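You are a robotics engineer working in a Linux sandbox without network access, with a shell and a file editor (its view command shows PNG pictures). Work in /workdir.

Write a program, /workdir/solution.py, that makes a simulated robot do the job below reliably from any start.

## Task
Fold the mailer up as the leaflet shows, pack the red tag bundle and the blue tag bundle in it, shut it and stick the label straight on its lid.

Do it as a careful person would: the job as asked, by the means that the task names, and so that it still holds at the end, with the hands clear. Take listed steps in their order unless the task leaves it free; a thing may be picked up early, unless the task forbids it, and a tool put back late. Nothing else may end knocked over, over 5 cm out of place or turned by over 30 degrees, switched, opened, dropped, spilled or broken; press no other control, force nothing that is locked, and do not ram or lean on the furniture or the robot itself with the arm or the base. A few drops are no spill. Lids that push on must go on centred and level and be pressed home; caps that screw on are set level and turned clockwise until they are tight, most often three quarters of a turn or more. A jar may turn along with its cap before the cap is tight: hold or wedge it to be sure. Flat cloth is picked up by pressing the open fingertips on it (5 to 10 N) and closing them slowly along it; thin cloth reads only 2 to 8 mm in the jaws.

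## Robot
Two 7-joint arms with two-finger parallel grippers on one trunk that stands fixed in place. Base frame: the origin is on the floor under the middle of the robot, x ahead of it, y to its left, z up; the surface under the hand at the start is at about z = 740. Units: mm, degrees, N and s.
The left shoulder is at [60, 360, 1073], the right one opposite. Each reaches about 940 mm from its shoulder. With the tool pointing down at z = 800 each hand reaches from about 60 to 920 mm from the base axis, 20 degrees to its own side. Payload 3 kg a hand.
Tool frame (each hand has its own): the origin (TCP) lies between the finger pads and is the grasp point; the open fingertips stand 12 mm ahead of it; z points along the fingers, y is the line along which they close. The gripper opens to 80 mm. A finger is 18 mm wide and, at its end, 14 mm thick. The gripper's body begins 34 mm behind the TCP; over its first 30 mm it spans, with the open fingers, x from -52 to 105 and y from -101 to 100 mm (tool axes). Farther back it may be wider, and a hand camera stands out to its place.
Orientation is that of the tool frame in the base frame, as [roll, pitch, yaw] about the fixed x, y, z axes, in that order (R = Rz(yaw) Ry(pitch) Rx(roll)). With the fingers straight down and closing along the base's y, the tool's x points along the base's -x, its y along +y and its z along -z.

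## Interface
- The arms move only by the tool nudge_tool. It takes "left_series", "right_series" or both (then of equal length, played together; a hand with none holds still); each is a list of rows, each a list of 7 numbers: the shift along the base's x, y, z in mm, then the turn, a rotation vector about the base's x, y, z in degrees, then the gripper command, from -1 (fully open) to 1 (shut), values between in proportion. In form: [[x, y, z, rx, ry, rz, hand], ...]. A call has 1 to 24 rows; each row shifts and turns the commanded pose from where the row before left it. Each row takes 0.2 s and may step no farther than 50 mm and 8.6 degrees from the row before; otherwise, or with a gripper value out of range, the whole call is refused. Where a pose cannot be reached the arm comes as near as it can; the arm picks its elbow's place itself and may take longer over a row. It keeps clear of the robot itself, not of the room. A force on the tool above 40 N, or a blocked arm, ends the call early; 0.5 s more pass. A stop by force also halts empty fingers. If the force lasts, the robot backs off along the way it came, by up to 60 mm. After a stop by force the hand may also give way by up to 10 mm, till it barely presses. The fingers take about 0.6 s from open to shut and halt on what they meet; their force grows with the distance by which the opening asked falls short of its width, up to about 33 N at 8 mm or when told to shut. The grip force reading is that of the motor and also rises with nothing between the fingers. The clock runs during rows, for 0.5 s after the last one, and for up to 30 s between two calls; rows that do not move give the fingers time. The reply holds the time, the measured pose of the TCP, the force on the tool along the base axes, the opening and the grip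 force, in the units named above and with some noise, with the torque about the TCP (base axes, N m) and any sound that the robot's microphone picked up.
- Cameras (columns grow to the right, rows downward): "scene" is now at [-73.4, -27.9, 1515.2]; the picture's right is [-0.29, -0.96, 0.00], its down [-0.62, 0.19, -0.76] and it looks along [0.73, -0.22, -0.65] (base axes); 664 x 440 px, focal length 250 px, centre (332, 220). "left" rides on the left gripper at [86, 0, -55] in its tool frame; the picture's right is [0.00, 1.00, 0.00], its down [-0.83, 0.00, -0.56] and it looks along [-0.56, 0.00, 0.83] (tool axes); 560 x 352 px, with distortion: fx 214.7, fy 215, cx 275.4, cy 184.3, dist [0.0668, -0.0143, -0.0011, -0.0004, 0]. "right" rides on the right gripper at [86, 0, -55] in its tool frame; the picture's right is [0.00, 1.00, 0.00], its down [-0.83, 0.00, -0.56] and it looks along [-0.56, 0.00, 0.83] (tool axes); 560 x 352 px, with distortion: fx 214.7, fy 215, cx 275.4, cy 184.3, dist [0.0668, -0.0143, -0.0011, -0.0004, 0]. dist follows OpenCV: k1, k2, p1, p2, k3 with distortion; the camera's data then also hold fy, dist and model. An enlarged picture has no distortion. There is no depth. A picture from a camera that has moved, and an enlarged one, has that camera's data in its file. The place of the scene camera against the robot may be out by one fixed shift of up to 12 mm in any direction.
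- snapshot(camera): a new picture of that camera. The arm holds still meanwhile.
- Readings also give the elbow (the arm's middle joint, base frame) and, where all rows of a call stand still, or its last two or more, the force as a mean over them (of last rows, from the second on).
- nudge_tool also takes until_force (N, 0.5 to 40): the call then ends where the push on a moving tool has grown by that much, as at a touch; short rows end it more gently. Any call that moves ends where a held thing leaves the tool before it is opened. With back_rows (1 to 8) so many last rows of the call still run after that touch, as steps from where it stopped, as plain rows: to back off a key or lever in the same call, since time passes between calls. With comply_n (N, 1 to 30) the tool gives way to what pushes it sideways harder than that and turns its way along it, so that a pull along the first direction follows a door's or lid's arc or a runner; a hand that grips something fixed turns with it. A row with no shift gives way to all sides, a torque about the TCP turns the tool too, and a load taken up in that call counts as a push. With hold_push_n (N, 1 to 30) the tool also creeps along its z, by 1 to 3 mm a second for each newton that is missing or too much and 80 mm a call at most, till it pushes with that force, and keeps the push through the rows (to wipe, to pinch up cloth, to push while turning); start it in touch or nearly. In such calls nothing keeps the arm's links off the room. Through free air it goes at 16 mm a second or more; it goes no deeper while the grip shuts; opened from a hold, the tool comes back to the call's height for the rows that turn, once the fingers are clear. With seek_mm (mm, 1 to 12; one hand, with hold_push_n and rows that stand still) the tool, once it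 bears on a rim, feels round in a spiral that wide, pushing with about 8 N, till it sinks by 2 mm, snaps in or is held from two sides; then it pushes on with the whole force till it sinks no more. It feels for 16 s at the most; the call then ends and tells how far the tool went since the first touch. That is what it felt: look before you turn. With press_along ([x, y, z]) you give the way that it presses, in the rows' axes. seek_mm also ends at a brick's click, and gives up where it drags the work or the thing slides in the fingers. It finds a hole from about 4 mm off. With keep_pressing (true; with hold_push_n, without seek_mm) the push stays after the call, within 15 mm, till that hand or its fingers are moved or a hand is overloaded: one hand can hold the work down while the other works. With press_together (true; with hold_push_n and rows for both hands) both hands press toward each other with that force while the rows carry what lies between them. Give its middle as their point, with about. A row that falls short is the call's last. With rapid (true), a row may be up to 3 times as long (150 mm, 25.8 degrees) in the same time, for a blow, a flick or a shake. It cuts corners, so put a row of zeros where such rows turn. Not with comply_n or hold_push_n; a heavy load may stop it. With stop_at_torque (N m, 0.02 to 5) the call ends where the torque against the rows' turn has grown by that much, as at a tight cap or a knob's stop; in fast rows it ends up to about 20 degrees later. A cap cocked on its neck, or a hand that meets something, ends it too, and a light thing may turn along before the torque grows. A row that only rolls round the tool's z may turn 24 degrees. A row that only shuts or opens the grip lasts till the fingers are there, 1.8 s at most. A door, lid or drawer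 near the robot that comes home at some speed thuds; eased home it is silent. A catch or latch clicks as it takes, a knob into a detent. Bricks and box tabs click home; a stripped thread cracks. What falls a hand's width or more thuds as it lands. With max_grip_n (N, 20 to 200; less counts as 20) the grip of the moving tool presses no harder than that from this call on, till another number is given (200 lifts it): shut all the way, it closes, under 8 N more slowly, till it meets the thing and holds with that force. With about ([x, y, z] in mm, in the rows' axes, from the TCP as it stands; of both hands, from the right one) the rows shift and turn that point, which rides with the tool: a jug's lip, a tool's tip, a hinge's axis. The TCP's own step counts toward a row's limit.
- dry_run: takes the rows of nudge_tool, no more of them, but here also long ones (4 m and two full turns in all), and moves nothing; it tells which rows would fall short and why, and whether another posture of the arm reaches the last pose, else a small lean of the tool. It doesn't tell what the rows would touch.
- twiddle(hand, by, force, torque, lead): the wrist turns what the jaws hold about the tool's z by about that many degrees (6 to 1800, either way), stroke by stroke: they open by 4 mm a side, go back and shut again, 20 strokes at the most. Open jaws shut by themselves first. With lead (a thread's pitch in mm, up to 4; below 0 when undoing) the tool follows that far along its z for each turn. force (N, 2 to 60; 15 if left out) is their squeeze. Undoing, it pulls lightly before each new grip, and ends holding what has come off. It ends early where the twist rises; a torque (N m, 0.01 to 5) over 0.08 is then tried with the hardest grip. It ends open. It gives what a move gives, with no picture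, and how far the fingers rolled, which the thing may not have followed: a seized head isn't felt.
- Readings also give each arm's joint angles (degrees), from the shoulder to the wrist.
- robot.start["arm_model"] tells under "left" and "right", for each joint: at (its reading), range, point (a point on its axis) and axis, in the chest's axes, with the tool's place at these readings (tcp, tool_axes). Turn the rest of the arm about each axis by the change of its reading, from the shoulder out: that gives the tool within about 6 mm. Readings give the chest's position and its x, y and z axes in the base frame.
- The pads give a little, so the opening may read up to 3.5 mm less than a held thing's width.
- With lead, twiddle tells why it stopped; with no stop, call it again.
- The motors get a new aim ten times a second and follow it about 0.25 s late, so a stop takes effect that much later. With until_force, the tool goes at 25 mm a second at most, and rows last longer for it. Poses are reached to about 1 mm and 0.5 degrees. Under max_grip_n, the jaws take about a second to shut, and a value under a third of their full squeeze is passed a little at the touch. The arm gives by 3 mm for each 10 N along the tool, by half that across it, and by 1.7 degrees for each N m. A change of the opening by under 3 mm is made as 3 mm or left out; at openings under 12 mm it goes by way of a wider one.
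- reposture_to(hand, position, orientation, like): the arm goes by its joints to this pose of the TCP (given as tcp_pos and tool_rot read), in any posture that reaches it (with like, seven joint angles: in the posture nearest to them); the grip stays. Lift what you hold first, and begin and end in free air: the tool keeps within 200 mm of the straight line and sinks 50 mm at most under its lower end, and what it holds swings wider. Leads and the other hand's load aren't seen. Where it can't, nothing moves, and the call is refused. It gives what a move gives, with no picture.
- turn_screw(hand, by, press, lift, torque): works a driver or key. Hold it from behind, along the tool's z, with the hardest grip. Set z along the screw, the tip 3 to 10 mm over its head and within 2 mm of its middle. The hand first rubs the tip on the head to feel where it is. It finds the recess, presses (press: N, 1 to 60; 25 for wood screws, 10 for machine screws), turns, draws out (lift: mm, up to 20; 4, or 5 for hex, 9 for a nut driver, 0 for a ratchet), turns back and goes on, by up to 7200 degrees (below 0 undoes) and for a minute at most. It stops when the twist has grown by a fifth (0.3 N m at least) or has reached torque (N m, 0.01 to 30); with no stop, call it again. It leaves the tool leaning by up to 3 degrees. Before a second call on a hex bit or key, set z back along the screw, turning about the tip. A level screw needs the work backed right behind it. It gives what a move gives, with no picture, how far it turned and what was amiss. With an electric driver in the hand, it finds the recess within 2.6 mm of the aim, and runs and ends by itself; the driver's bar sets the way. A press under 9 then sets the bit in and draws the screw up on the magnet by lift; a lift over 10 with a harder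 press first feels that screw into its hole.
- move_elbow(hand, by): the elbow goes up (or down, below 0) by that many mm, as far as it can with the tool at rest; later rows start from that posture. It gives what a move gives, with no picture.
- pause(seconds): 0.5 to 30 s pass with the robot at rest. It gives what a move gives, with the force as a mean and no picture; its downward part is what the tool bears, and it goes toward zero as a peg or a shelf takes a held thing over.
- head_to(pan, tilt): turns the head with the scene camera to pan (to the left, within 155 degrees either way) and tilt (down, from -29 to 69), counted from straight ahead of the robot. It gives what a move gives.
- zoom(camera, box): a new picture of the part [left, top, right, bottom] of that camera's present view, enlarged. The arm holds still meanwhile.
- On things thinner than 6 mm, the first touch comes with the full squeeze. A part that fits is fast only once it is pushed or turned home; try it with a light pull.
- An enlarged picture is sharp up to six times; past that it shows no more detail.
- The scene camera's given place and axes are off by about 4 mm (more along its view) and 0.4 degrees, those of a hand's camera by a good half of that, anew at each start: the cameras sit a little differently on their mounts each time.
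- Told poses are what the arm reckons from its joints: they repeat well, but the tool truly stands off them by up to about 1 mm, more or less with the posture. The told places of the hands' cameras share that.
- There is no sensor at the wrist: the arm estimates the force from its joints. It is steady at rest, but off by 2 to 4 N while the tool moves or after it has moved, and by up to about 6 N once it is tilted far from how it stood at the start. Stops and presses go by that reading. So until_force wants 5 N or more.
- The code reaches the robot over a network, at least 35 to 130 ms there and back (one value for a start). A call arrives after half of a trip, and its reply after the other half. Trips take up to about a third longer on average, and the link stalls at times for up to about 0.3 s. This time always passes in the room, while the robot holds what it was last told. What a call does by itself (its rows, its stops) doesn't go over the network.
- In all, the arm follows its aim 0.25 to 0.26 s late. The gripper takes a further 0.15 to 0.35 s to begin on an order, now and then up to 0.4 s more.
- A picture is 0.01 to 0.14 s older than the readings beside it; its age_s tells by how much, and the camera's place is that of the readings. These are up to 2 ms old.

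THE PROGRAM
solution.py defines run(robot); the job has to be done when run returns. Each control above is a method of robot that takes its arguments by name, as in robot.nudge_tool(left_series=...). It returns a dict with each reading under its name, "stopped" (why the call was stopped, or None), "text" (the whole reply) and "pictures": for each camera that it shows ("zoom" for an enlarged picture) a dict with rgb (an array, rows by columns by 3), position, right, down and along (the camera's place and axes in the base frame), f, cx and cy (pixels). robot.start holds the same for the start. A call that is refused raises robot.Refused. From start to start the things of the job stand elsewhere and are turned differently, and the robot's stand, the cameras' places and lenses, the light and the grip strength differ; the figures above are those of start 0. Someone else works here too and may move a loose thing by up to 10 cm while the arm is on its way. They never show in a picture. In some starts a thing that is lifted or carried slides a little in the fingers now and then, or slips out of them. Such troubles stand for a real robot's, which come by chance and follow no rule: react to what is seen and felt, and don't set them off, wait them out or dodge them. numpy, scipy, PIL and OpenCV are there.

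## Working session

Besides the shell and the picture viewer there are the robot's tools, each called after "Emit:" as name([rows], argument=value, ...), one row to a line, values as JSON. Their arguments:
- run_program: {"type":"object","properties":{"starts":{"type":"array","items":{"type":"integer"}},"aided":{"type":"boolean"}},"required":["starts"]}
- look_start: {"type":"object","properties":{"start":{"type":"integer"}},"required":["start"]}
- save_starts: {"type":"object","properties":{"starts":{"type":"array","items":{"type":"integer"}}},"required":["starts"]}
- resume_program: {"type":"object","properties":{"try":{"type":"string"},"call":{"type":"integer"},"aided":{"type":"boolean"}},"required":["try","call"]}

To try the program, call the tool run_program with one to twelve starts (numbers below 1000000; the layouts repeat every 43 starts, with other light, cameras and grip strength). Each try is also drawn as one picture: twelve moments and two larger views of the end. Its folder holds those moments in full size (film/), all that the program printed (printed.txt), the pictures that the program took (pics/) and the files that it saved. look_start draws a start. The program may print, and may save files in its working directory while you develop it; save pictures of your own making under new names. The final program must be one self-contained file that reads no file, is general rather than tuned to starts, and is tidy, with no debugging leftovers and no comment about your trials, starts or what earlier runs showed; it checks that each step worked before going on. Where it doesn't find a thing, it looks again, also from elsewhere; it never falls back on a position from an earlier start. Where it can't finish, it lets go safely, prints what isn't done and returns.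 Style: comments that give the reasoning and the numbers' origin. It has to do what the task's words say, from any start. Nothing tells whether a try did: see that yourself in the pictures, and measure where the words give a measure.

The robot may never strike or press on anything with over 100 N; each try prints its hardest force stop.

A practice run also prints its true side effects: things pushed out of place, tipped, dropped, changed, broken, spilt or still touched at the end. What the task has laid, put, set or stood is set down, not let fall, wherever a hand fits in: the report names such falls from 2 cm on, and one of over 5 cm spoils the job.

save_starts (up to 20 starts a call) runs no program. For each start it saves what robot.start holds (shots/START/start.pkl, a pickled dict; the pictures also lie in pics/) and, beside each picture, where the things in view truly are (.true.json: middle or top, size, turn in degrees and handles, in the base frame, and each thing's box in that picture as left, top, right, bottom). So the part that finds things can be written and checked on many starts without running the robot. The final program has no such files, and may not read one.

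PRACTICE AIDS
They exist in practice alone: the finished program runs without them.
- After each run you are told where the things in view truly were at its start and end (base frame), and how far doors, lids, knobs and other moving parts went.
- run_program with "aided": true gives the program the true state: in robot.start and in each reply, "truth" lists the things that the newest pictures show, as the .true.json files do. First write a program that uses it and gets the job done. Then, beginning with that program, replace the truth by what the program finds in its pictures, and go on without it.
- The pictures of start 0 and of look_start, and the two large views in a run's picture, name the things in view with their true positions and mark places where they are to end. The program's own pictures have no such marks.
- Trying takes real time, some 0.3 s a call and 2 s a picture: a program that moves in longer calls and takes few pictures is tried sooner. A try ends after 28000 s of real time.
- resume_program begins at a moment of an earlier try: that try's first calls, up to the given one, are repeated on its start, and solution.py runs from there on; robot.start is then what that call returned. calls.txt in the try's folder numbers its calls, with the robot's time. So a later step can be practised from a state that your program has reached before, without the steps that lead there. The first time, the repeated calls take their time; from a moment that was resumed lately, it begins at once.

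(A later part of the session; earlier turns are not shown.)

```bash
cd /workdir; sed -n 346,700p src/e_job.py
```

```text
                                    downward(-SIDE[hand] * Y, -SIDE[hand] * Y, lean[hand]), 0) for t in shares] for hand in HANDS}

            arms.move(**hands([0, 0], 150))
            if self.follow_blank() > 15:        # it has been moved meanwhile
                continue
            arms.move(**hands([0, 0], 23))
            arms.sync(*HANDS)
            arms.move(**hands([0, 0], 14.3), step=3)      # 2.5 mm into the card presses with about 8 N
            with contextlib.suppress(Trouble):      # a stroke that is cut short only leaves more for the next
                arms.move(**hands(steps(0, 1, 8 / (length + 105 * abs(np.radians(twist)) + 1)), 14.3))
            arms.move(**{hand: arms.aim[hand].raised(10) for hand in HANDS}, step=4)
            arms.move(**{hand: [arms.aim[hand].raised(125)] * 2 for hand in HANDS})
            turned = Frame(0, 0, self.box.yaw + .75 * twist)
            middle = (arms.aim['left'].place + arms.aim['right'].place) / 2 - aside['right']
            self.box = Frame(*(middle - .07 * way - turned.way(0, 40))[:2], turned.yaw)
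            self.follow_blank()
        raise Trouble('the blank does not slide into place')

    def follow_blank(self):
        """Find the blank under the raised hands; gives how far it lay from where it was thought to."""
        views, guess = [self.arms.look(hand) for hand in HANDS], self.box
        start, _ = search(views[0], views[0].card - views[0].table.astype(float), MAILER, {}, guess, 120, 40)
        fit = Fit(views, MAILER, start)
        if fit.support > 140 and fit.bare < .04:
            self.box = fit.frame
        else:
            self.seek_blank()
        return self.box.gap(guess)

    def bring_to_edge(self):
        """A flat card cannot be pinched off the table, so slide its front wall out over the edge."""
        # It sweeps a circle of 240 mm radius when it turns, so it is turned where the table is clear.
        clear = Frame(min(max(self.edge + 130, 470), self.leaflet - 255), 40, self.box.yaw)
        if abs(wrap(self.box.yaw + 90)) > 25:
            self.slide_blank(Frame(*clear(0, -40)[:2], clear.yaw), 40, 180)
            self.slide_blank(Frame(clear.x - 40, clear.y, -90), 60, 30)
        # 35 mm of overhang suits the finger. Nearer than 256 mm the hand would meet the robot's base plate,
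        # and farther out than 380 mm the wrist has no room.
        self.slide_blank(Frame(np.clip(self.edge - 35, 256, 380) + 111, 94, -90), 7, 7)

    def hook_front(self):
        """Hook the front wall up from below and pinch it; tells whether the blank was still in place for that."""
        arms, box = self.arms, self.box
        section = Section(box(GRIP_X, DEPTH), box.way(0, 1), box.way(1, 0))
        hook = lambda fold, out=0: section.arc(165 + out, fold, np.interp(fold, (0, 9), (-21, -27)), 56, -28, TIP - 15)
        hold = lambda z, y=88: Pose(box(-48, y, z), downward(box.way(0, -1), box.way(0, 1), 35), 80)
        arms.swing_to('left', hold(200, 140), (-22, 56, 50, 105, -25, 72, 30))
        arms.swing_to('right', hook(-1, 15).raised(170), (15, 40, 40, 133, -105, 40, 52))
        arms.move(left=[hold(45)] * 2, right=[hook(-1, 15).raised(45)] * 2)
        if not self.unmoved(*HANDS):
            arms.move(**{hand: arms.aim[hand].raised(130) for hand in HANDS})
            return False
        arms.move(left=[hold(26)] * 2, right=[hook(-1, 15)] * 2, step=20)
        arms.sync(*HANDS)
        arms.move(left=[hold(13)] * 2, right=[hook(-1)] * 2, step=6)
        # With the back wall held down, floor and front wall rise as one, till the jaws can close on them.
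        arms.go('right', [hook(fold) for fold in steps(-1, 58, 3)])
        arms.go('right', [front_pinch(box, 63, 20, tip=56)] + [front_pinch(box, 63, tip=56)] * 4)
        self.pinches('right', 'front wall')
        arms.wait(3)
        arms.go('right', [front_pinch(box, 63, tip=tip) for tip in steps(56, 30, 5)])
        arms.go('left', [hold(40, 98), hold(200, 140)])
        self.rest('left')
        return True

    def get_hold(self):
        for _ in range(4):
            self.bring_to_edge()
            if self.calibrate() and self.hook_front():
                return
            self.seek_blank()
        raise Trouble("the blank does not stay at the table's edge")

    def front_wall(self):
        """Crease the pinched front wall and take the blank by it to the first station."""
        arms, box = self.arms, self.box
        # Set the floor down on the table; the last 3 degrees slowly, as a pinched crease is stiff.
        box = Frame(max(box.x, self.edge + 110), box.y, box.yaw)
        arms.go('right', [front_pinch(box, 70, tip=tip) for tip in (30, *steps(30, 3, 5), *steps(3, 0, .75))], step=15)
        arms.go('right', [front_pinch(box, fold) for fold in (*steps(70, 126, 5), *steps(126, 80, 6))])
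        self.box, self.folds = self.stations()[0], {'front': 80, 'back': 25, 'lid': 0, 'tuck': 0}
        arms.go('right', [front_pinch(box.toward(self.box, t), 80, height=1) for t in steps(0, 1, .08)], step=20)
        self.pinches('right', 'front wall')

    def take_lid(self):
        """The first fold has left the back wall and the lid some 25 degrees up: pinch the tuck flap there."""
        arms = self.arms
        arms.swing_to('left', tuck_pinch(self.box, 'left', 24, back=60, lag=-15).raised(120), (10, 40, 0, 110, 60, 90, -60))
        arms.grip('left', 80)
        self.measure('left', back=8)
        at = lambda *rest, **options: tuck_pinch(self.box, 'left', 24, *rest, lag=-10, **options)
        arms.go('left', [at(80, back=60), at(80)])
        arms.grip('left', 0)
        self.pinches('left', 'tuck flap')

    def crease_front(self):
        """The hand cannot roll far enough with the wall pinched, so one fingertip lays it nearly flat."""
        arms, box = self.arms, self.box

        def push(fold, x=-20):
            u, h = -42 * cos(fold) - HALF_CARD * sin(fold), 42 * sin(fold) + HALF_CARD * (1 - cos(fold))
            return Section(box(x, -DEPTH), box.way(0, 1), box.way(1, 0)).pose(u, h, 0, 30, -15, TIP)

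        arms.go('right', [front_pinch(box, 75)] + [front_pinch(box, 75, 30)] * 3 + [push(62, GRIP_X), push(62)])
        arms.go('right', [push(fold) for fold in (*steps(62, 125, 6), *steps(125, 152, 3))])
        for fold in (158, 164, 170):    # from 140 degrees on the ears bear on the side flaps and give slowly
            arms.go('right', [push(fold - 3), push(fold)])
            arms.wait(2)
        arms.go('right', [push(fold) for fold in steps(170, 72, 7)] + [front_pinch(box, 86, 30)])
        arms.grip('right', 0)
        self.pinches('right', 'front wall')
        self.folds.update({'front': 87, 'right front ear': -30, 'left front ear': -30})

    def back_wall(self):
        """Raise the back wall by the tuck flap, on the way to the second station, and crease it there."""
        arms, start, goal = self.arms, self.box, self.stations()[1]
        arms.go('left', [tuck_pinch(start, 'left', fold, height=-1, lag=np.interp(fold, (24, 36), (-10, 0)))
                         for fold in steps(24, 55, 4)])
        way = [(Frame(*start.toward(goal, t * t).origin[:2], start.toward(goal, t).yaw), 55 + 35 * t)
               for t in steps(0, 1, .07)]
        arms.move(left=[tuck_pinch(box, 'left', fold) for box, fold in way],
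                  right=[front_pinch(box, 86, height=1) for box, _ in way], step=20)
        self.pinches('left', 'tuck flap')
        arms.wait(2)
        # Ease the crease's spring off, or it would tip the box backward once the front is free.
        arms.go('left', [tuck_pinch(goal, 'left', 83, height=-1), tuck_pinch(goal, 'left', 76, height=-2, lag=-7)])
        self.box, self.folds['back'] = goal, 76
        arms.go('right', [front_pinch(goal, 86)] + [front_pinch(goal, 86, 40)] * 3 + [front_pinch(goal, 86, 40).backed(45)])
        arms.go('right', [self.over_flap('right', 150)] * 2)
        self.measure('right', right_front_ear=20, left_front_ear=20)
        arms.settle('right', self.over_flap('right', 24))
        arms.go('right', [self.over_flap('right', 12)] * 2, step=4)
        x = -self.box.to_own(arms.pose('left').place)[0]
        at = lambda fold, opening=0: tuck_pinch(self.box, 'left', fold, opening, x=x,
                                                lag=np.interp(fold, (76, 90, 100, 149), (-7, 0, 0, 14)))
        arms.go('left', [at(fold) for fold in steps(76, 149, 5)])
        arms.wait(4)
        arms.go('left', [at(fold) for fold in steps(149, 90, 5)] + [at(90, 30)] * 3 + [holder(self.box, 'left', 30)])
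        arms.go('left', [holder(self.box, 'left')] * 4 + [holder(self.box, 'left', height=-1)])
        self.pinches('left', 'tuck flap')
        self.folds['back'] = 90
        arms.go('right', self.over_flap('right', 30))

    def over_flap(self, hand, height):
        """Over the end of that side's flat flap, looking at the box; at 12 mm the fingertips hold it down."""
        s = SIDE[hand]
        return Pose(self.box(180 * s, 0, height), downward(self.box.way(s, 0)), 56)

    def inspect_side(self, hand, **loose):
        self.arms.go(hand, [self.over_flap(hand, 150)] * 2)
        return self.measure(hand, **loose)

    def ears(self, hand):
        """Turn that side's two ears in; the other hand holds the lid."""
        arms, s = self.arms, SIDE[hand]
        self.inspect_side(hand)
        box = self.box

        def push(fold):
            # The outer finger pushes the back ear. The pitch keeps the hand off the lid and its wing.
            by = lambda folds, values: np.interp(fold, folds, values)
            opening = by((0, 20, 60, 90, 130), (80, 62, 72, 72, 28))
            return ear_pose(box, hand, 1, 88, fold, by((0, 90, 130), (42, 43, 42)), by((0, 20, 45), (24, 32, 36)), opening,
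                            opening / 2 - by((90, 130), (HALF_CARD, 7)), 8, np.clip(fold, 0, 90),
                            by((0, 20, 45, 60, 90, 130), (34, 37, 27, 20, 19, 22)))

        outside = push(-18).shifted(box.way(60 * s, 0, 45))
        arms.swing_to(hand, outside.raised(120), (10, 45, 20, 110, -30, 70, -40))
        arms.go(hand, outside)
        arms.settle(hand, push(-18))
        arms.go(hand, [push(fold) for fold in steps(-18, 128, 6)])
        arms.wait(4)
        arms.go(hand, [push(fold) for fold in steps(128, 70, 10)] + [push(70).shifted(box.way(10 * s, -30, 90))])
        pinch = lambda fold, opening=0, height=38: ear_pose(box, hand, -1, 90, fold, 35, height, opening)
        arms.go(hand, [pinch(0, 76, 120), pinch(0, 76)])
        arms.grip(hand, 0)
        self.pinches(hand, 'front ear')

        def sweep(fold, height=38):
            # Beyond square, the outer finger's front corner pushes on alone. An ear that stuck out over
            # the side flap would be lifted by it, and would tip the front wall outward.
            corner = ear_pose(box, hand, -1, 90, fold, np.interp(fold, (90, 120), (26, 38)), height, 24, 12 - HALF_CARD, yaw=90)
            return corner.shifted(box.way(0, 9 - HALF_CARD * cos(fold)))

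        arms.go(hand, [pinch(fold) for fold in steps(0, 90, 7)] + [pinch(90, 8), sweep(90), sweep(90)])
        arms.go(hand, [sweep(fold) for fold in steps(90, 152, 6)])
        arms.wait(3)
        arms.go(hand, [sweep(fold) for fold in steps(152, 78, 8)] + [sweep(78, 110)])
        self.folds.update({hand + ' back ear': 75, hand + ' front ear': 88})
        self.inspect_side(hand, **{hand + ' back ear': 15, hand + ' front ear': 15})

    def raise_side(self, hand):
        """Get a finger under that side's flap, while the other hand tips the box, and crease it upward."""
        arms, box, s, other = self.arms, self.box, SIDE[hand], OTHER[hand]
        section = Section(box(WIDTH * s, 0), box.way(-s, 0), box.way(0, -1))
        # Rolled by 35 degrees, the lower finger reaches 24 mm in under an edge that is 30 mm up.
        hook = lambda x: section.pose(WIDTH - x, 30, -35, 76, -38, TIP - 24)
        held = arms.aim[other]
        tipped = lambda deg: held.raised(.5).turned(box(-211 * s, 0), box.way(0, -s), deg)

        def lift(fold):
            opening = np.interp(fold, (25, 50), (76, 24))
            return section.arc(120, fold, -35, opening, -opening / 2, TIP - 24, pitch=np.interp(fold, (30, 70), (0, 10)))

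        arms.swing_to(hand, hook(234).raised(170), (5, 40, 10, 110, -10, 50, -10))
        arms.move(**{hand: hook(234), other: tipped(6.5)})
        arms.go(hand, [hook(205)] * 2, step=8)
        arms.move(**{hand: [lift(fold) for fold in np.linspace(16, 24, 6)],
                     other: [tipped(deg) for deg in steps(6.5, 0, 1.5)] + [held]})
        arms.go(hand, [lift(fold) for fold in steps(24, 82, 4)])
        arms.wait(3)
        arms.go(hand, [lift(fold) for fold in steps(82, 42, 8)] + [lift(38).opened(50), lift(38).opened(50).backed(40)])
        self.folds[hand + ' outer'] = 42
        arms.go(hand, [self.over_flap(hand, 170).shifted(box.way(30 * s, 0))] * 2)
        self.measure(hand, **{hand + ' outer': 15})
        self.pinches(other, 'tuck flap')

    def roll_side(self, hand):
        """Stand the flap up, roll its inner wall over the ears and press its tabs into the floor."""
        arms, box, s = self.arms, self.box, SIDE[hand]
        section = Section(box(WIDTH * s, -8), box.way(-s, 0), box.way(0, -1))
        back = 25 + FINGER      # the inner finger's back does the pushing

        def push(fold, out=0):
            # The jaws open only on the way up, which keeps the low side of the hand in from the feeder.
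            u = -104 * cos(fold) - HALF_CARD * sin(fold) - np.interp(fold, (35, 75), (14, 0)) - out
            opening = np.interp(fold, (42, 70), (14, 50))
            return section.pose(u, HALF_CARD + 104 * sin(fold), -30, opening, opening / 2 + FINGER, TIP, pitch=8)

        def over(fold):
            radius = np.interp(fold, (0, 90), (47, 58))
            return section.pose(radius * sin(fold) - HALF_CARD * cos(fold), RIM + radius * cos(fold) + HALF_CARD * sin(fold),
                                np.interp(fold, (0, 80), (-30, 0)), 50, back, TIP, pitch=np.interp(fold, (40, 90), (8, 4)))

        # The outer finger's face stands at u while the inner one sweeps the inner wall down.
        astride = lambda u, z, opening: section.pose(u, z, 0, opening, -opening / 2, TIP, pitch=4)
        # Here z is the height of the palm, which meets the wall's top at 61 mm and presses with 20 N at 48.
        home = lambda z, opening: section.pose(3.5, z, 0, opening, ahead=-PALM)
        arms.go(hand, push(38, 16).raised(70))
        arms.settle(hand, push(38, 16))
        arms.go(hand, [push(fold) for fold in steps(34, 90, 5)] + [over(fold) for fold in steps(0, 90, 7)])
        arms.go(hand, [astride(-5, 42, 50), astride(-3, 42, 50), astride(-3, 24, 50)], step=4)
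        arms.go(hand, [astride(-2, 20, 38)] * 2 + [astride(-2, 18, 26)] * 3)
        if arms.opening(hand) > 30:
            raise Trouble(f'the {hand} inner wall does not go down')
        # The slots leave the tabs 1.4 mm of play, and under a load the tabs do not slide. So the jaws shut to
        # centre the wall, set the tabs over the slots with an opening near 11 mm, and only then does the palm press.
        arms.heard = ''
        for opening in (11, 10.4, 11.6, 9.8, 0, 11, 12.2, 10.4):
            arms.go(hand, [home(63, 0)] * 4 + [home(63, 15)] * 3 + [home(63, opening)] * 5)
            arms.go(hand, [home(z, opening) for z in (60, 57, 55, 53, 51, 50, 50)]
                    + [home(z, 14) for z in (50, 50, 50, 49.5, 49, 48, 48, 53, 58, 63)])
            if arms.heard.count('click') >= 2:
                break
        else:
            raise Trouble(f"the {hand} wall's tabs do not click into the floor")
        arms.go(hand, [home(66, 24)] * 3 + [wall_grip(box, hand, 24)])
        self.folds.update({f'{hand} {name}': 90 for name in ('outer', 'top', 'inner', 'front ear', 'back ear')})

    def leave_tuck(self, hand):
        held = self.arms.aim[hand].opened(40)
        self.arms.go(hand, [held] * 3 + [held.backed(50), held.backed(50).shifted(self.box.way(150 * SIDE[hand], 0, 20))])

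    def put_back(self, **loose):
        """Find the open box from above and, if it has been moved, put it where both arms can work on it."""
        for hand in HANDS:
            self.rest(hand)
        for _ in range(3):
            self.look_down('right', **loose)
            if self.box.gap(self.stations()[2]) < 30 or self.folds['lid'] > 10:     # a lowered lid bars the grip
                self.arms.go('right', self.over_flap('right', 290))
                return
            self.carry_box(self.stations()[2])
        raise Trouble('the box does not stay in its place')

    def take_tuck(self, hand):
        arms = self.arms
        for _ in range(3):
            at = holder(self.box, hand, 60, 1)
            arms.swing_to(hand, at.backed(50).shifted(self.box.way(60 * SIDE[hand], 0, 10)), AT_TUCK)
            arms.go(hand, [at.backed(50)] * 2)
            if self.box.gap(self.stations()[2]) < 30 and self.unmoved(hand):
                with contextlib.suppress(Trouble):
                    arms.go(hand, [at] + [at.opened(0)] * 4 + [holder(self.box, hand, height=-1)])
                    return self.pinches(hand, 'tuck flap')
            self.leave_tuck(hand)
            self.put_back()
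        raise Trouble(f'the {hand} hand does not get hold of the tuck flap')

    def change_sides(self):
        """Take the box by its finished wall to the third station, where the hands swap their roles."""
        arms, start = self.arms, self.box
        arms.go('right', [wall_grip(start, 'right')] * 4)
        self.leave_tuck('left')
        self.box = self.stations()[2]
        arms.go('right', [wall_grip(start.toward(self.box, t), 'right') for t in steps(0, 1, .1)])
        arms.go('right', [wall_grip(self.box, 'right', 30)] * 3 + [wall_grip(self.box, 'right', 30, 90)])
        self.inspect_side('right')
        self.take_tuck('right')

    def wing(self, hand, start=-15, lid=0):
        """Turn that side's wing in from the fold `start`, with the hand pointing at it from the side."""
        arms, box, s = self.arms, self.box, SIDE[hand]

        def push(fold, opening, radius=47):
            # The front finger's tip rolls on the wing's outer face: with its back up to 90 degrees, then its pad.
            across, radius = (opening / 2 + FINGER, radius) if fold <= 90 else (opening / 2, radius - FINGER)
            x = 77 + radius * cos(fold) + HALF_CARD * sin(fold) + 9 * sin(25)
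            y = 52.5 - radius * sin(fold) + HALF_CARD * cos(fold)
            upright = Pose(box(s * x, y + across, 120), tool_axes(box.way(-s * cos(25), 0, -sin(25)), Z), opening)
            return upright.backed(TIP).turned(box(0, DEPTH, RIM), box.way(1, 0), lid)

        before = lambda fold: push(fold, np.interp(fold, (0, 70), (20, 48)), np.interp(fold, (-15, 0, 90), (45, 43, 47)))
        beyond = lambda fold: push(fold, np.interp(fold, (90, 125, 156), (48, 34, 16)))
        outside = before(start).shifted(box.way(45 * s, 0))
        arms.swing_to(hand, outside.raised(30), (5, 45, -10, 100, 80, 70, -20))
        arms.go(hand, outside)
        arms.settle(hand, before(start))
        arms.go(hand, [*map(before, steps(start, 90, 8)), *map(beyond, steps(90, 156, 8))])
        arms.wait(2)
        arms.go(hand, [*map(beyond, steps(156, 91, 10))]
                + [beyond(91).shifted(box.way(x * s, 0, z)) for x, z in ((60, 0), (90, 190))])
        self.folds[hand + ' wing'] = 90

    def wings(self):
        self.arms.go('left', wall_grip(self.box, 'left', 24, 90))
        self.inspect_side('left')
        self.wing('left')
        self.leave_tuck('right')
        self.take_tuck('left')
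        self.inspect_side('right')
        self.wing('right')
        self.leave_tuck('left')

    def set_wings(self):
        """A wing that sticks out would land on the side wall and keep the lid from shutting."""
        for _ in range(4):
            self.put_back(right_wing=15, left_wing=15, lid=10)
            hand = min(HANDS, key=lambda hand: self.folds[hand + ' wing'])
            if self.folds[hand + ' wing'] > 82 or self.folds['lid'] > 35:       # by then the wings are inside
                return
            self.wing(hand, self.folds[hand + ' wing'] - 20, self.folds['lid'])
        raise Trouble("the lid's wings do not stay turned in")
```

```bash
cd /workdir; cat src/f_finish.py
```

```text
def lid_lines(lid, tuck):
    """(y, z) of the tuck flap's crease and the directions of lid and flap, with the lid `lid` degrees open."""
    along_lid, along_flap = np.array([-cos(lid), sin(lid)]), np.array([-cos(lid - tuck), sin(lid - tuck)])
    return np.array([DEPTH, RIM]) + LID * along_lid, along_lid, along_flap


def flap_pinch(box, lid, tuck, opening=0, distance=40):
    crease, _, along_flap = lid_lines(lid, tuck)
    y, z = crease + distance * along_flap
    return Section(box(20, 0), box.way(0, -1), box.way(1, 0)).pose(-y, z, 90 - lid + tuck, opening, pitch=10)


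def span(box, lid, tuck, on_lid=40, opening=None, roll=None):
    """The rear fingertip on the lid, `on_lid` from the flap's crease, and the front one 25 mm down the flap."""
    crease, along_lid, along_flap = lid_lines(lid, tuck)
    rear = crease - on_lid * along_lid + HALF_CARD * along_lid[::-1] * (1, -1)
    gap = rear - (crease + 25 * along_flap + HALF_CARD * along_flap[::-1] * (1, -1))
    opening = np.hypot(*gap) if opening is None else opening
    roll = np.degrees(np.arctan2(gap[1], gap[0])) if roll is None else roll
    return Section(box(0, 0), box.way(0, -1), box.way(1, 0)).pose(
        -rear[0], rear[1], roll, opening, -opening / 2, TIP + 9 * sin(12), pitch=12)


LABEL_PITCH = -20   # the wrist leans to the left, away from the wall and from the last joint's end
LABEL_X = 20.5      # the leaflet shows the label this far right of the lid's middle
LID_TOP = RIM + HALF_CARD


def label_end(frame, z, fold, roll, opening=0):
    """The lower pad under the free end of a label that lies at height z and is bent up by `fold`.

    The label bends 28 mm from that end, which rests 11 mm up the pad.
    """
    section = Section(frame(0, -14.2, z - HALF_CARD), frame.way(0, 1), frame.way(1, 0))
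    return section.arc(28.3, fold, -roll, opening, -opening / 2, TIP - 11, pitch=LABEL_PITCH)


def label_slope(frame, z, slope, roll):
    """The same pinch on a label that touches only with its far edge and rises from there by `slope`."""
    section = Section(frame(0, 42.5, z - HALF_CARD), frame.way(0, 1), frame.way(1, 0))
    return section.arc(85, slope, -roll, 0, 0, TIP - 11, pitch=LABEL_PITCH)


class Job(Folding):
    """Shutting and labelling, and the order of it all."""

    def anchor(self):
        """Hold the box down with the left fingertips on the outer edge of its left wall, clear of the lid."""
        arms = self.arms
        for _ in range(3):
            self.set_wings()
            # With less lean the two wrists meet; with more, the box creeps out from under the fingertips.
            axes = downward(self.box.way(-1, 0), self.box.way(-1, 0), 38)
            at = lambda z: Pose(self.box(-WIDTH, 0, z), axes, 76).backed(TIP)
            arms.swing_to('left', at(130).shifted(self.box.way(-40, 0)), AT_ANCHOR)
            arms.settle('left', at(68))
            if self.unmoved('right'):
                arms.go('left', [at(52)] * 2, step=3)       # presses with about 15 N
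                return
            self.weigh_anchor()
        raise Trouble('the box does not stay in its place')

    def weigh_anchor(self):
        self.arms.go('left', [self.arms.aim['left'].raised(z) for z in (22, 112)])

    def crease_tuck(self):
        """Fold the tuck flap forward. The lid leans back meanwhile, which spares the wrist that much roll."""
        arms = self.arms
        self.anchor()
        box = self.box
        arms.swing_to('right', flap_pinch(box, 90, 0, distance=110), AT_TUCK)
        arms.go('right', [flap_pinch(box, 90, 0, 60, 90), flap_pinch(box, 90, 0, 60)])
        arms.grip('right', 0)
        self.pinches('right', 'tuck flap')
        arms.go('right', [flap_pinch(box, 90 + 50 * fold / 107, fold) for fold in steps(0, 107, 7)])
        arms.wait(2)
        arms.go('right', [flap_pinch(box, np.interp(fold, (62, 107), (90, 140)), fold) for fold in steps(107, 62, 7)]
                + [flap_pinch(box, 90, 62, 30)] * 3 + [flap_pinch(box, 96, 62, 50, 85)])
        self.folds.update(lid=-14, tuck=57)
        self.weigh_anchor()
        self.rest('right')
        self.rest('left')

    def lower_lid(self):
        """Draw the lid forward, bend the tuck flap in between two fingertips, feed it behind the front wall."""
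        arms, box, bent = self.arms, self.box, 120
        pull, first = lambda lid: span(box, lid, 60, 9, 80, -15), 102 - self.folds['lid']
        arms.swing_to('right', pull(114).raised(70), (18, 32, 0, 92, 16, 60, -65))
        arms.go('right', [pull(first).raised(40)] + [pull(lid) for lid in (first, *steps(first, 43, 5))])
        arms.go('right', [span(box, 42, 45, opening=80), span(box, 42, 45)])
        arms.go('right', [span(box, np.interp(tuck, (45, bent), (42, 35)), tuck) for tuck in steps(45, bent, 6)])
        arms.go('right', [span(box, lid, bent) for lid in steps(35, 21, 2)])
        # The flap's tip is 13 mm in. The front finger swings off it while the rear one takes the lid on down.
        press = lambda lid: span(box, lid, bent, opening=np.interp(lid, (4, 12), (20, 54)),
                                 roll=np.interp(lid, (2, 15, 21), (0, -18, 12)))
        arms.go('right', [press(21)] * 2 + [press(lid) for lid in (*steps(21, 15, 1.5), *steps(15, -4, 2))])
        arms.go('right', press(0).raised(15))

    def shut(self):
        arms = self.arms
        for _ in range(3):
            self.anchor()
            jammed = True
            with contextlib.suppress(Trouble):
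                self.lower_lid()
                jammed = False
            arms.go('right', [arms.aim['right'].opened(70).raised(z) for z in (0, 0, 150)])
            self.weigh_anchor()
            self.rest('left')
            arms.go('right', [self.over_flap('right', 230)] * 2)
            # A lid whose flap has missed springs far up. The last 10 degrees do not show in the outline.
            view = arms.look('right')
            fit = max((Fit([view], MAILER, self.box, {**self.folds, 'lid': lid, 'tuck': 90}, {'lid': 15, 'tuck': 15})
                       for lid in (80, 60, 40, 20)), key=Fit.merit)
            self.box, self.folds = fit.frame, fit.folds
            if self.folds['lid'] > 72 and not jammed:
                self.folds.update(lid=90, tuck=90)
                return
        raise Trouble('the lid does not stay shut')

    def find_label(self):
        """Look at the label from above; if it is not there, look for it anew."""
        for _ in range(2):
            self.rest('right')
            self.arms.go('right', [Pose(self.label(0, -20, 200), downward(-Y), 80)] * 2)
            found = see_label(self.arms.look('right'))
            self.rest('right')
            self.label = found or self.seek('label', see_label)
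            if found:
                return

    def take_label(self):
        """Lift the label's free end on the lower pad till it lies flat there, pinch it and peel the label off."""
        arms, roll = self.arms, 40
        lift = lambda fold, opening: label_end(self.label, FEEDER_HEIGHT, fold, roll, opening)
        for _ in range(3):
            self.find_label()
            outside = lift(-15, 52).shifted(self.label.way(0, -25))
            arms.swing_to('right', outside.raised(55), arms.roomy_posture('right', outside.raised(35)))
            check = fit_label(arms.look('right'), self.label, FEEDER_HEIGHT)
            if check.support > 10 and check.frame.gap(self.label, 40) < 10:
                break
        else:
            raise Trouble('the label is not where it was seen')
        arms.settle('right', outside)
        arms.go('right', [lift(fold, 52) for fold in (-15, *steps(-15, 90 - roll, 8))], step=8)
        arms.go('right', [lift(90 - roll, opening) for opening in (44, 36, 28, 20, 12, 4, 0, 0, 0, 0)])
        arms.go('right', [label_slope(self.label, FEEDER_HEIGHT, slope, roll) for slope in (22, 35, 50)], step=5)
        arms.go('right', arms.aim['right'].shifted(self.label.way(0, -15, 25)), step=10)

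    def label_place(self):
        return Frame(*self.box(LABEL_X, 0)[:2], self.box.yaw)

    def bring_label(self):
        """Hold the label over the lid, where the left hand's camera sees both."""
        arms = self.arms
        # At a roll of 58 degrees the low side of the hand just clears the table.
        over = lambda: label_slope(self.label_place(), LID_TOP + 30, 32, 58)
        for _ in range(3):
            self.take_label()
            arms.swing_to('right', over().shifted(self.box.way(50, 0, 35)), AT_LABEL)
            for _ in range(3):
                arms.move(left=[self.over_flap('left', 170).shifted(self.box.way(0, 20))] * 2, right=[over()] * 2)
                before = self.box
                view = self.measure('left').views[0]
                if self.box.gap(before) < 12:
                    break
            self.rest('left')
            held = np.array([arms.pose('right').backed(-ahead).place for ahead in range(25, 70, 5)])
            if view.sample(view.paper, view.project(held)).mean() > .4:
                return
            arms.go('right', over().raised(100))
        raise Trouble('the label does not come off the feeder')

    def stick_label(self):
        """Touch the lid with the label's far edge, roll the label down on it and get the pad off the glue."""
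        arms, box, goal = self.arms, self.box, self.label_place()
        arms.settle('right', label_slope(goal, LID_TOP + 15, 37, 58))
        arms.go('right', [label_slope(goal, LID_TOP, slope, 58) for slope in steps(40, 20, 3)]
                + [label_end(goal, LID_TOP + z, 90 - roll, roll) for roll, z in ((52, 9), (46, 5), (40, 2), (40, 0))], step=3)
        # The glue holds on the pad about as well as on the lid. So the hand stands up until the free fingertip
        # holds the label down, and only then does the other finger draw away.
        arms.go('right', [label_end(goal, LID_TOP, 50, 40, opening) for opening in (0, 6, 12, 18, 24, 30, 30)]
                + [label_end(goal, LID_TOP, 50 - 22 * t, 40 - 45.5 * t, 30 + 10 * t) for t in steps(0, 1, .1)])
        holding = arms.aim['right']
        away = holding.axes[:, 1] * np.sign(holding.axes[:, 1] @ box.way(0, -1))
        arms.go('right', [holding.shifted(away * (opening - 40) / 2).opened(opening) for opening in (*steps(40, 70, 3), 70, 70)])
        arms.go('right', arms.aim['right'].raised(25), step=10)

    def smooth_label(self):
        """Press the label on at six places, with about 10 N each."""
        arms, box = self.arms, self.box
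        press = lambda x, z, opening: Pose(box(LABEL_X + x, 0, LID_TOP + z + TIP), downward(box.way(1, 0)), opening)
        for x, opening in ((-15, 50), (15, 50), (15, 0), (-15, 0)):
            arms.settle('right', press(x, 12, opening))
            arms.go('right', [press(x, -5, opening)] * 3 + [press(x, 12, opening)], step=3)
        arms.go('right', [self.over_flap('right', 150).shifted(box.way(-80, 0))] * 2)
        fit = fit_label(self.measure('right').views[0], self.label_place(), LID_TOP)
        self.rest('right')
        if fit.support < 20 or fit.frame.gap(self.label_place(), 50) > 15:
            raise Trouble('the label does not lie straight in its place')

    def let_go(self):
        """Set down a bundle that is still held, then open both hands and lift them clear."""
        arms = self.arms
        failures = (Trouble, arms.robot.Refused)
        arms.sync(*HANDS)
        with contextlib.suppress(*failures):
            if self.holds_bundle():
                arms.feel('left', arms.aim['left'].raised(TABLE + TIP + 5 - arms.aim['left'].place[2]))
        for hand in HANDS:
            with contextlib.suppress(*failures):
                held = arms.aim[hand].opened(min(arms.opening(hand) + 20, 80))
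                clear = held.backed(40)
                arms.go(hand, [held] * 4 + [clear, clear.raised(max(TABLE + 260 - clear.place[2], 0))], step=20)

    def plan(self):
        """The steps in the leaflet's order, each with the part of the job that it belongs to."""
        side = lambda hand: [(f'the {hand} wall', step, hand) for step in (self.ears, self.raise_side, self.roll_side)]
        return [('finding the things', self.survey), ('making room', self.park_bundles),
                *[('the front wall', step) for step in (self.get_hold, self.front_wall, self.take_lid, self.crease_front)],
                ('the back wall', self.back_wall), *side('right'), ('the left wall', self.change_sides), *side('left'),
                ("the lid's wings", self.wings), ('the tuck flap', self.crease_tuck),
                ('packing the bundles', self.fill), ('shutting the lid', self.shut),
                *[('the label', step) for step in (self.bring_label, self.stick_label, self.smooth_label)]]


def run(robot):
    job = Job(robot)
    plan = job.plan()
    for done, (_, step, *arguments) in enumerate(plan):
        try:
            step(*arguments)
        except (Trouble, robot.Refused) as trouble:
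            job.let_go()
            print(f"Stopped: {trouble}. Not done: {', '.join(dict.fromkeys(part for part, *_ in plan[done:]))}.")
            return
```

```bash
cd /workdir; cat src/c_vision.py
```

```text
# ------------------------------------------------------------------ seeing

class View:
    """A picture, its camera and what its colours say."""

    def __init__(self, data, mount=np.zeros(6)):
        self.data, self.mount = data, mount
        self.height, self.width = data['rgb'].shape[:2]
        self.rgb = cv2.GaussianBlur(data['rgb'].astype(np.float32), (0, 0), .7)
        r, g, b = np.moveaxis(self.rgb + 6, 2, 0)      # the 6 quiets the grain in dark places
        # Log ratios to green do not change with the light's strength. Typical (red, blue): table (-0.33, -0.27),
        # card (0.2, -0.33), red tags (1.1, 0.1), blue tags (-0.4, 0.42), paper (0.02, -0.03).
        red, blue = np.log(r / g), np.log(b / g)
        self.value = self.rgb.max(2)
        green = (red < -.12) & (blue < 0) & (self.value > 30)
        if green.mean() > .02:      # the well-lit part of the table tells the camera's colour cast
            green &= g >= np.median(g[green])
            red, blue = red - np.median(red[green]) - .33, blue - np.median(blue[green]) - .27
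        self.table = (red < -.09) & (blue < -.07) & (blue > -.57) & (self.value > 15)
        self.green = self.table & (red + blue < -.3)      # the room's walls are a paler green
        self.card = (red > .02) & (red < .7) & (blue < -.16) & (self.value > 25)
        self.red = (red > .55) & (blue > -.2)
        self.blue = (blue > .24) & (red < -.05) & (self.value > 45)
        self.paper = (abs(red - .04) < .18) & (abs(blue) < .15) & (self.value > 85)
        self.warmth = r - g
        # In a hand's picture the fingers, which mirror the table's green, reach up to row 241.
        self.clear = np.ones_like(self.table)
        self.clear[238:] = data.get('dist') is None

    def camera(self, mount=None):
        """Place and axes of the camera, set right by `mount`: a shift and a turn (degrees) in its own axes."""
        mount = self.mount if mount is None else mount
        axes = np.array([self.data[k] for k in ('right', 'down', 'along')], float)
        return (self.data['position'] + mount[:3] @ axes,
                Rotation.from_rotvec(np.radians(mount[3:])).as_matrix() @ axes)

    def project(self, points, mount=None):
        """Pixels of base points; those behind or far beside the camera land well outside the picture."""
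        place, axes = self.camera(mount)
        x, y, z = np.moveaxis((points - place) @ axes.T, -1, 0)
        x, y = x / np.maximum(z, 1), y / np.maximum(z, 1)
        if self.data.get('dist') is not None:
            k1, k2, p1, p2, k3 = self.data['dist']
            r2 = np.minimum(x * x + y * y, 3)
            scale = 1 + r2 * (k1 + r2 * (k2 + r2 * k3))
            cx, cy = np.clip(x, -2, 2), np.clip(y, -2, 2)
            x, y = (x * scale + 2 * p1 * cx * cy + p2 * (r2 + 2 * cx * cx),
                    y * scale + 2 * p2 * cx * cy + p1 * (r2 + 2 * cy * cy))
        f = self.data['f']
        return np.stack([self.data['cx'] + f * x, self.data['cy'] + self.data.get('fy', f) * y], -1)

    @staticmethod
    def sample(image, pixels):
        return ndimage.map_coordinates(image.astype(np.float32), [pixels[..., 1], pixels[..., 0]], order=1)

    def cover(self, polygons):
        """The pixels that these faces cover."""
        mask = np.zeros((self.height, self.width), np.uint8)
        for polygon in polygons:
            rim = np.concatenate([np.linspace(a, b, 4, endpoint=False) for a, b in zip(polygon, np.roll(polygon, -1, 0))])
            cv2.fillPoly(mask, [np.round(np.clip(self.project(rim), -2e4, 2e4) * 16).astype(np.int32)], 1, shift=4)
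        return mask

    def from_above(self, image, z=0.0):
        """The image as it lies on the level z above the table, on the grid MAP."""
        return self.sample(image, self.project(MAP + Z * z))


CELL = 3.0          # mm; about one pixel of the scene camera on the table
MAP = np.stack([*np.meshgrid(np.arange(150, 1100, CELL), np.arange(-750, 700, CELL), indexing='ij')], -1)
MAP = np.dstack([MAP, np.full(MAP.shape[:2], TABLE)])


def search(view, score, shape, folds, guess, reach, swing):
    """The place within `reach` mm and `swing` degrees of the guess where the shape covers most of `score`."""
    points = shape.place(shape.inside, Frame(0, 0, 0), folds) - Z * TABLE
    while reach > 3:
        shifts = np.linspace(-reach, reach, 2 * int(np.clip(reach / 22, 4, 20)) + 1)
        shifts = np.array([(guess.x + x, guess.y + y, TABLE) for x in shifts for y in shifts])
        turns = np.linspace(-swing, swing, 2 * int(np.clip(swing / 10, 3, 18)) + 1)
        means = np.array([view.sample(score, view.project(
            shifts[:, None] + points @ Frame(0, 0, guess.yaw + a).axes.T)).mean(1) for a in turns])
        # Near-equal places are averaged, because the points keep off the border and so leave some play.
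        a, k = np.unravel_index(means.argmax(), means.shape)
        close = np.argwhere(means >= means.max() - .002)
        close = close[(abs(close[:, 0] - a) <= 2) & (np.linalg.norm(shifts[close[:, 1]] - shifts[k], axis=1) < 25)]
        guess = Frame(*shifts[close[:, 1], :2].mean(0), guess.yaw + turns[close[:, 0]].mean())
        reach, swing = 1.2 * (shifts[1, 1] - shifts[0, 1]), 1.2 * (turns[1] - turns[0])
    return guess, means.max()


def match_border(view, shape, frame, folds, colours, reach):
    """Pair the shape's outline in the picture with steps from the thing's colour to its ground's.

    Gives the border rows that found a step within `reach` pixels, the step's pixel and the way across it.
    """
    thing, ground, contrast = colours(view)
    rows = shape.border
    pixels = view.project(shape.place(rows, frame, folds))
    along = view.project(shape.place(np.c_[rows[:, 0], rows[:, 1:4] + rows[:, 4:]], frame, folds)) - pixels
    across = along[:, ::-1] * (1, -1) / np.maximum(np.linalg.norm(along, axis=1), 1e-6)[:, None]
    cover = view.cover(shape.polygons(frame, folds))
    ahead, behind = view.sample(cover, pixels + 1.6 * across), view.sample(cover, pixels - 1.6 * across)
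    across *= np.sign(behind - ahead)[:, None]
    keep = (abs(ahead - behind) > .6) & (abs(pixels - (view.width / 2, view.height / 2)) <
                                         (view.width / 2 - 6, view.height / 2 - 6)).all(1)
    rows, pixels, across = rows[keep], pixels[keep], across[keep]
    offsets = np.arange(-reach - 5, reach + 5.1, .5)
    line = pixels[:, None] + offsets[:, None] * across[:, None]
    thing, ground, contrast = (view.sample(image, line) for image in (thing, ground, contrast))
    # At each offset: the thing 2 to 5 pixels inward, its ground as far outward, and the level midway between.
    count = len(offsets) - 20
    inward = lambda a: np.mean([a[:, k:k + count] for k in range(0, 7, 2)], 0)
    outward = lambda a: np.mean([a[:, k:k + count] for k in range(14, 21, 2)], 0)
    level = contrast[:, 10:-10] - (inward(contrast) + outward(contrast)) / 2
    good = (inward(thing) > .6) & (outward(ground) > .6)
    crossing = good[:, :-1] & (level[:, :-1] > 0) & (level[:, 1:] <= 0)
    offsets = offsets[10:-11] + .5 * level[:, :-1] / np.maximum(level[:, :-1] - level[:, 1:], 1e-6)
    nearest = np.where(crossing, abs(offsets), np.inf).argmin(1)
    offsets, found = offsets[np.arange(len(rows)), nearest], crossing.any(1)
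    return rows[found], (pixels + offsets[:, None] * across)[found], across[found]


def card_on_table(view):
    return view.card, view.table, view.warmth


class Fit:
    """A shape laid on its outline in some views.

    `loose` gives, for each fold to be measured along with the place, how many degrees its guess may be off.
    With `mounts` (one camera name for each view) those cameras' mounting errors are solved for too.
    """

    def __init__(self, views, shape, frame, folds=None, loose=None, colours=card_on_table,
                 reaches=(12, 6, 3, 2), mounts=()):
        folds, loose, names = folds or {}, loose or {}, sorted(set(mounts))
        start = np.array([frame.x, frame.y, frame.yaw, *(folds[k] for k in loose), *np.zeros(6 * len(names))])
        # A hand camera is said to be off by about 2 mm and 0.25 degrees.
        spread = np.array([30, 30, 15, *loose.values(), *[2, 2, 3, .25, .25, .25] * len(names)])

        def unpack(state):
            self.frame = Frame(*state[:3])
            self.folds = {**folds, **dict(zip(loose, state[3:]))}
            self.mounts = dict(zip(names, state[3 + len(loose):].reshape(-1, 6)))
            for view, name in zip(views, mounts):
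                view.mount = self.mounts[name]

        def misses(state):
            unpack(state)
            return np.concatenate([
                ((view.project(shape.place(rows, self.frame, self.folds)) - pixels) * across).sum(1)
                for view, (rows, pixels, across) in zip(views, pairs)])

        state = start
        for reach in reaches:
            unpack(state)
            pairs = [match_border(view, shape, self.frame, self.folds, colours, reach) for view in views]
            # Neighbouring points err alike, so each counts for less than its half pixel of scatter suggests.
            state = optimize.least_squares(
                lambda s: np.r_[misses(s) / 2, (s - start) / spread], state,
                loss='soft_l1', f_scale=reach / 8, x_scale=spread, max_nfev=12).x
        self.views, self.support = views, int((abs(misses(state)) < 1.2).sum())
        # The share of the thing's surface where the ground shows instead: near zero if the fit is right.
        inside = shape.place(shape.inside, self.frame, self.folds)
        self.bare = max(view.sample(colours(view)[1] & view.clear, view.project(inside)).mean() for view in views)

    def merit(self):
        return self.support * (1 - 5 * self.bare)


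def patches(mask):
    """(frame, length, width) of each patch of a mask on the grid MAP; the frame's x runs along the length."""
    mask = cv2.morphologyEx(mask.astype(np.uint8), cv2.MORPH_CLOSE, np.ones((5, 5), np.uint8))   # closes over print
    mask = cv2.morphologyEx(mask, cv2.MORPH_OPEN, cv2.getStructuringElement(cv2.MORPH_ELLIPSE, (7, 7)))  # drops glints
    labels, count = ndimage.label(mask)
    for k in range(1, count + 1):
        (x, y), (a, b), yaw = cv2.minAreaRect(MAP[labels == k][:, :2].astype(np.float32))
        yield Frame(x, y, yaw + 90 * (b > a)), max(a, b) + CELL, min(a, b) + CELL


def see_edge(view):
    """x of the table's front edge, which runs square to the robot; None if too little of it shows."""
    green = view.from_above(view.green) > .5
    other = (view.from_above(np.ones_like(view.green)) > .5) & ~green
    # Every place votes that has 24 mm of green beyond it and as much of something else before it.
    begins = np.all([np.roll(green, -k, 0) & np.roll(other, k + 1, 0) for k in range(8)], 0)
    votes = (begins & (abs(MAP[..., 1]) < 550))[8:-8].sum(1)
    x = MAP[8:-8, 0, 0] - CELL / 2
    peak = np.convolve(votes, np.ones(5), 'same').argmax()
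    near = abs(x - x[peak]) < 7
    if votes[near].sum() < 80:
        return None
    # From in front, the green begins at the foot of the top's front face.
    x, place = np.average(x[near], weights=votes[near]), view.camera()[0]
    return x + max(x - place[0], 0) * TOP_THICKNESS / (place[2] - TABLE)


def see_leaflet(view, edge):
    """x of the nearest point of the leaflet, the one white patch much larger than the label; or infinity."""
    before_robot = (MAP[..., 0] > edge + 100) & (abs(MAP[..., 1]) < 320)
    labels, count = ndimage.label(ndimage.binary_opening((view.from_above(view.paper) > .5) & before_robot, np.ones((3, 3))))
    return min([np.inf, *(MAP[labels == k][:, 0].min() for k in range(1, count + 1)
                          if (labels == k).sum() * CELL ** 2 > 12000)])


def see_bundles(view, colour, edge):
    """Frames of the patches on the table that have a bundle's colour and size, the likeliest first."""
    found = [(abs(length - 92) + abs(width - 39), frame) for frame, length, width
             in patches(view.from_above(getattr(view, colour), BUNDLE_HEIGHT) > .5)
             if 60 < length < 112 and 25 < width < 56 and frame.x > edge - 20]
    return [fit_bundle(view, colour, frame).frame for _, frame in sorted(found, key=lambda f: f[0])]


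def fit_bundle(view, colour, frame):
    mask = getattr(view, colour)
    channel = view.rgb[..., 0 if colour == 'red' else 2]
    return Fit([view], BUNDLE, frame, {'z': BUNDLE_HEIGHT}, None,
               lambda v: (mask, ~mask, channel - v.rgb[..., 1]), (12, 6, 3))


def see_packed(view, colour, box):
    """Where from left to right that colour lies in the box; None unless it covers a third of a bundle's top."""
    grid = np.array([(x, y, BUNDLE_HEIGHT) for x in np.arange(-78, 79, CELL) for y in np.arange(-51, 52, CELL)])
    shows = view.sample(getattr(view, colour), view.project(box.to_base(grid))) > .5
    return grid[shows, 0].mean() if shows.sum() * CELL ** 2 > 1200 else None


def fit_label(view, frame, z):
    return Fit([view], LABEL, frame, {'z': z}, None,
               lambda v: (v.paper, ~v.paper, v.rgb.min(2)), (12, 8, 4, 2))


def see_label(view):
    """Frame of the label, with its free end toward -y; or None. It is the white patch on a near-black block."""
    value, table, paper = (view.from_above(image, FEEDER_HEIGHT) for image in (view.value, view.table, view.paper))
    best, most = None, .55
    for frame, length, width in patches(paper > .5):
        if not (62 < length < 112 and 45 < width < 100):       # the feeder's shiny peeling edge may widen it
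            continue
        near = np.linalg.norm(MAP[..., :2] - frame.origin[:2], axis=-1) < 110
        dark = (value[near] < .4 * np.median(value[near & (paper > .5)])) & (table[near] < .5)
        for yaw in range(-150, -29, 3):     # the feeder faces whoever works here
            guess = Frame(frame.x, frame.y, yaw)
            x, y, _ = guess.to_own(MAP[near]).T
            # The block's top shows beside the label's fixed half and beyond that end.
            top = (abs(x) < 54) & (abs(y - 42) < 45) & ((abs(x) > 33) | (y > 46))
            share = dark[top].mean() * (1 + paper[near][(abs(x) < 30) & (abs(y) < 42)].mean()) / 2
            if share > most:
                best, most = guess, share
    return best and fit_label(view, best, FEEDER_HEIGHT).frame


def see_blank(view, edge):
    """Fit of the flat blank, wherever it lies on the table; or None."""
    # The floor is as brown as the card, so what lies before the edge counts neither for nor against a place.
    rim = [(edge, y) for y in np.linspace(-900, 900, 25)] + [(1500, 900), (1500, -900)]
    top = view.cover([np.array([(x, y, TABLE) for x, y in rim])])
    score = view.card * top - view.table.astype(float)
    frame, share = search(view, score, MAILER, {}, Frame(edge + 190, -50, 0), 380, 180)
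    fit = Fit([view], MAILER, frame)
    return fit if share > .4 and fit.support > 120 and fit.bare < .04 else None
```

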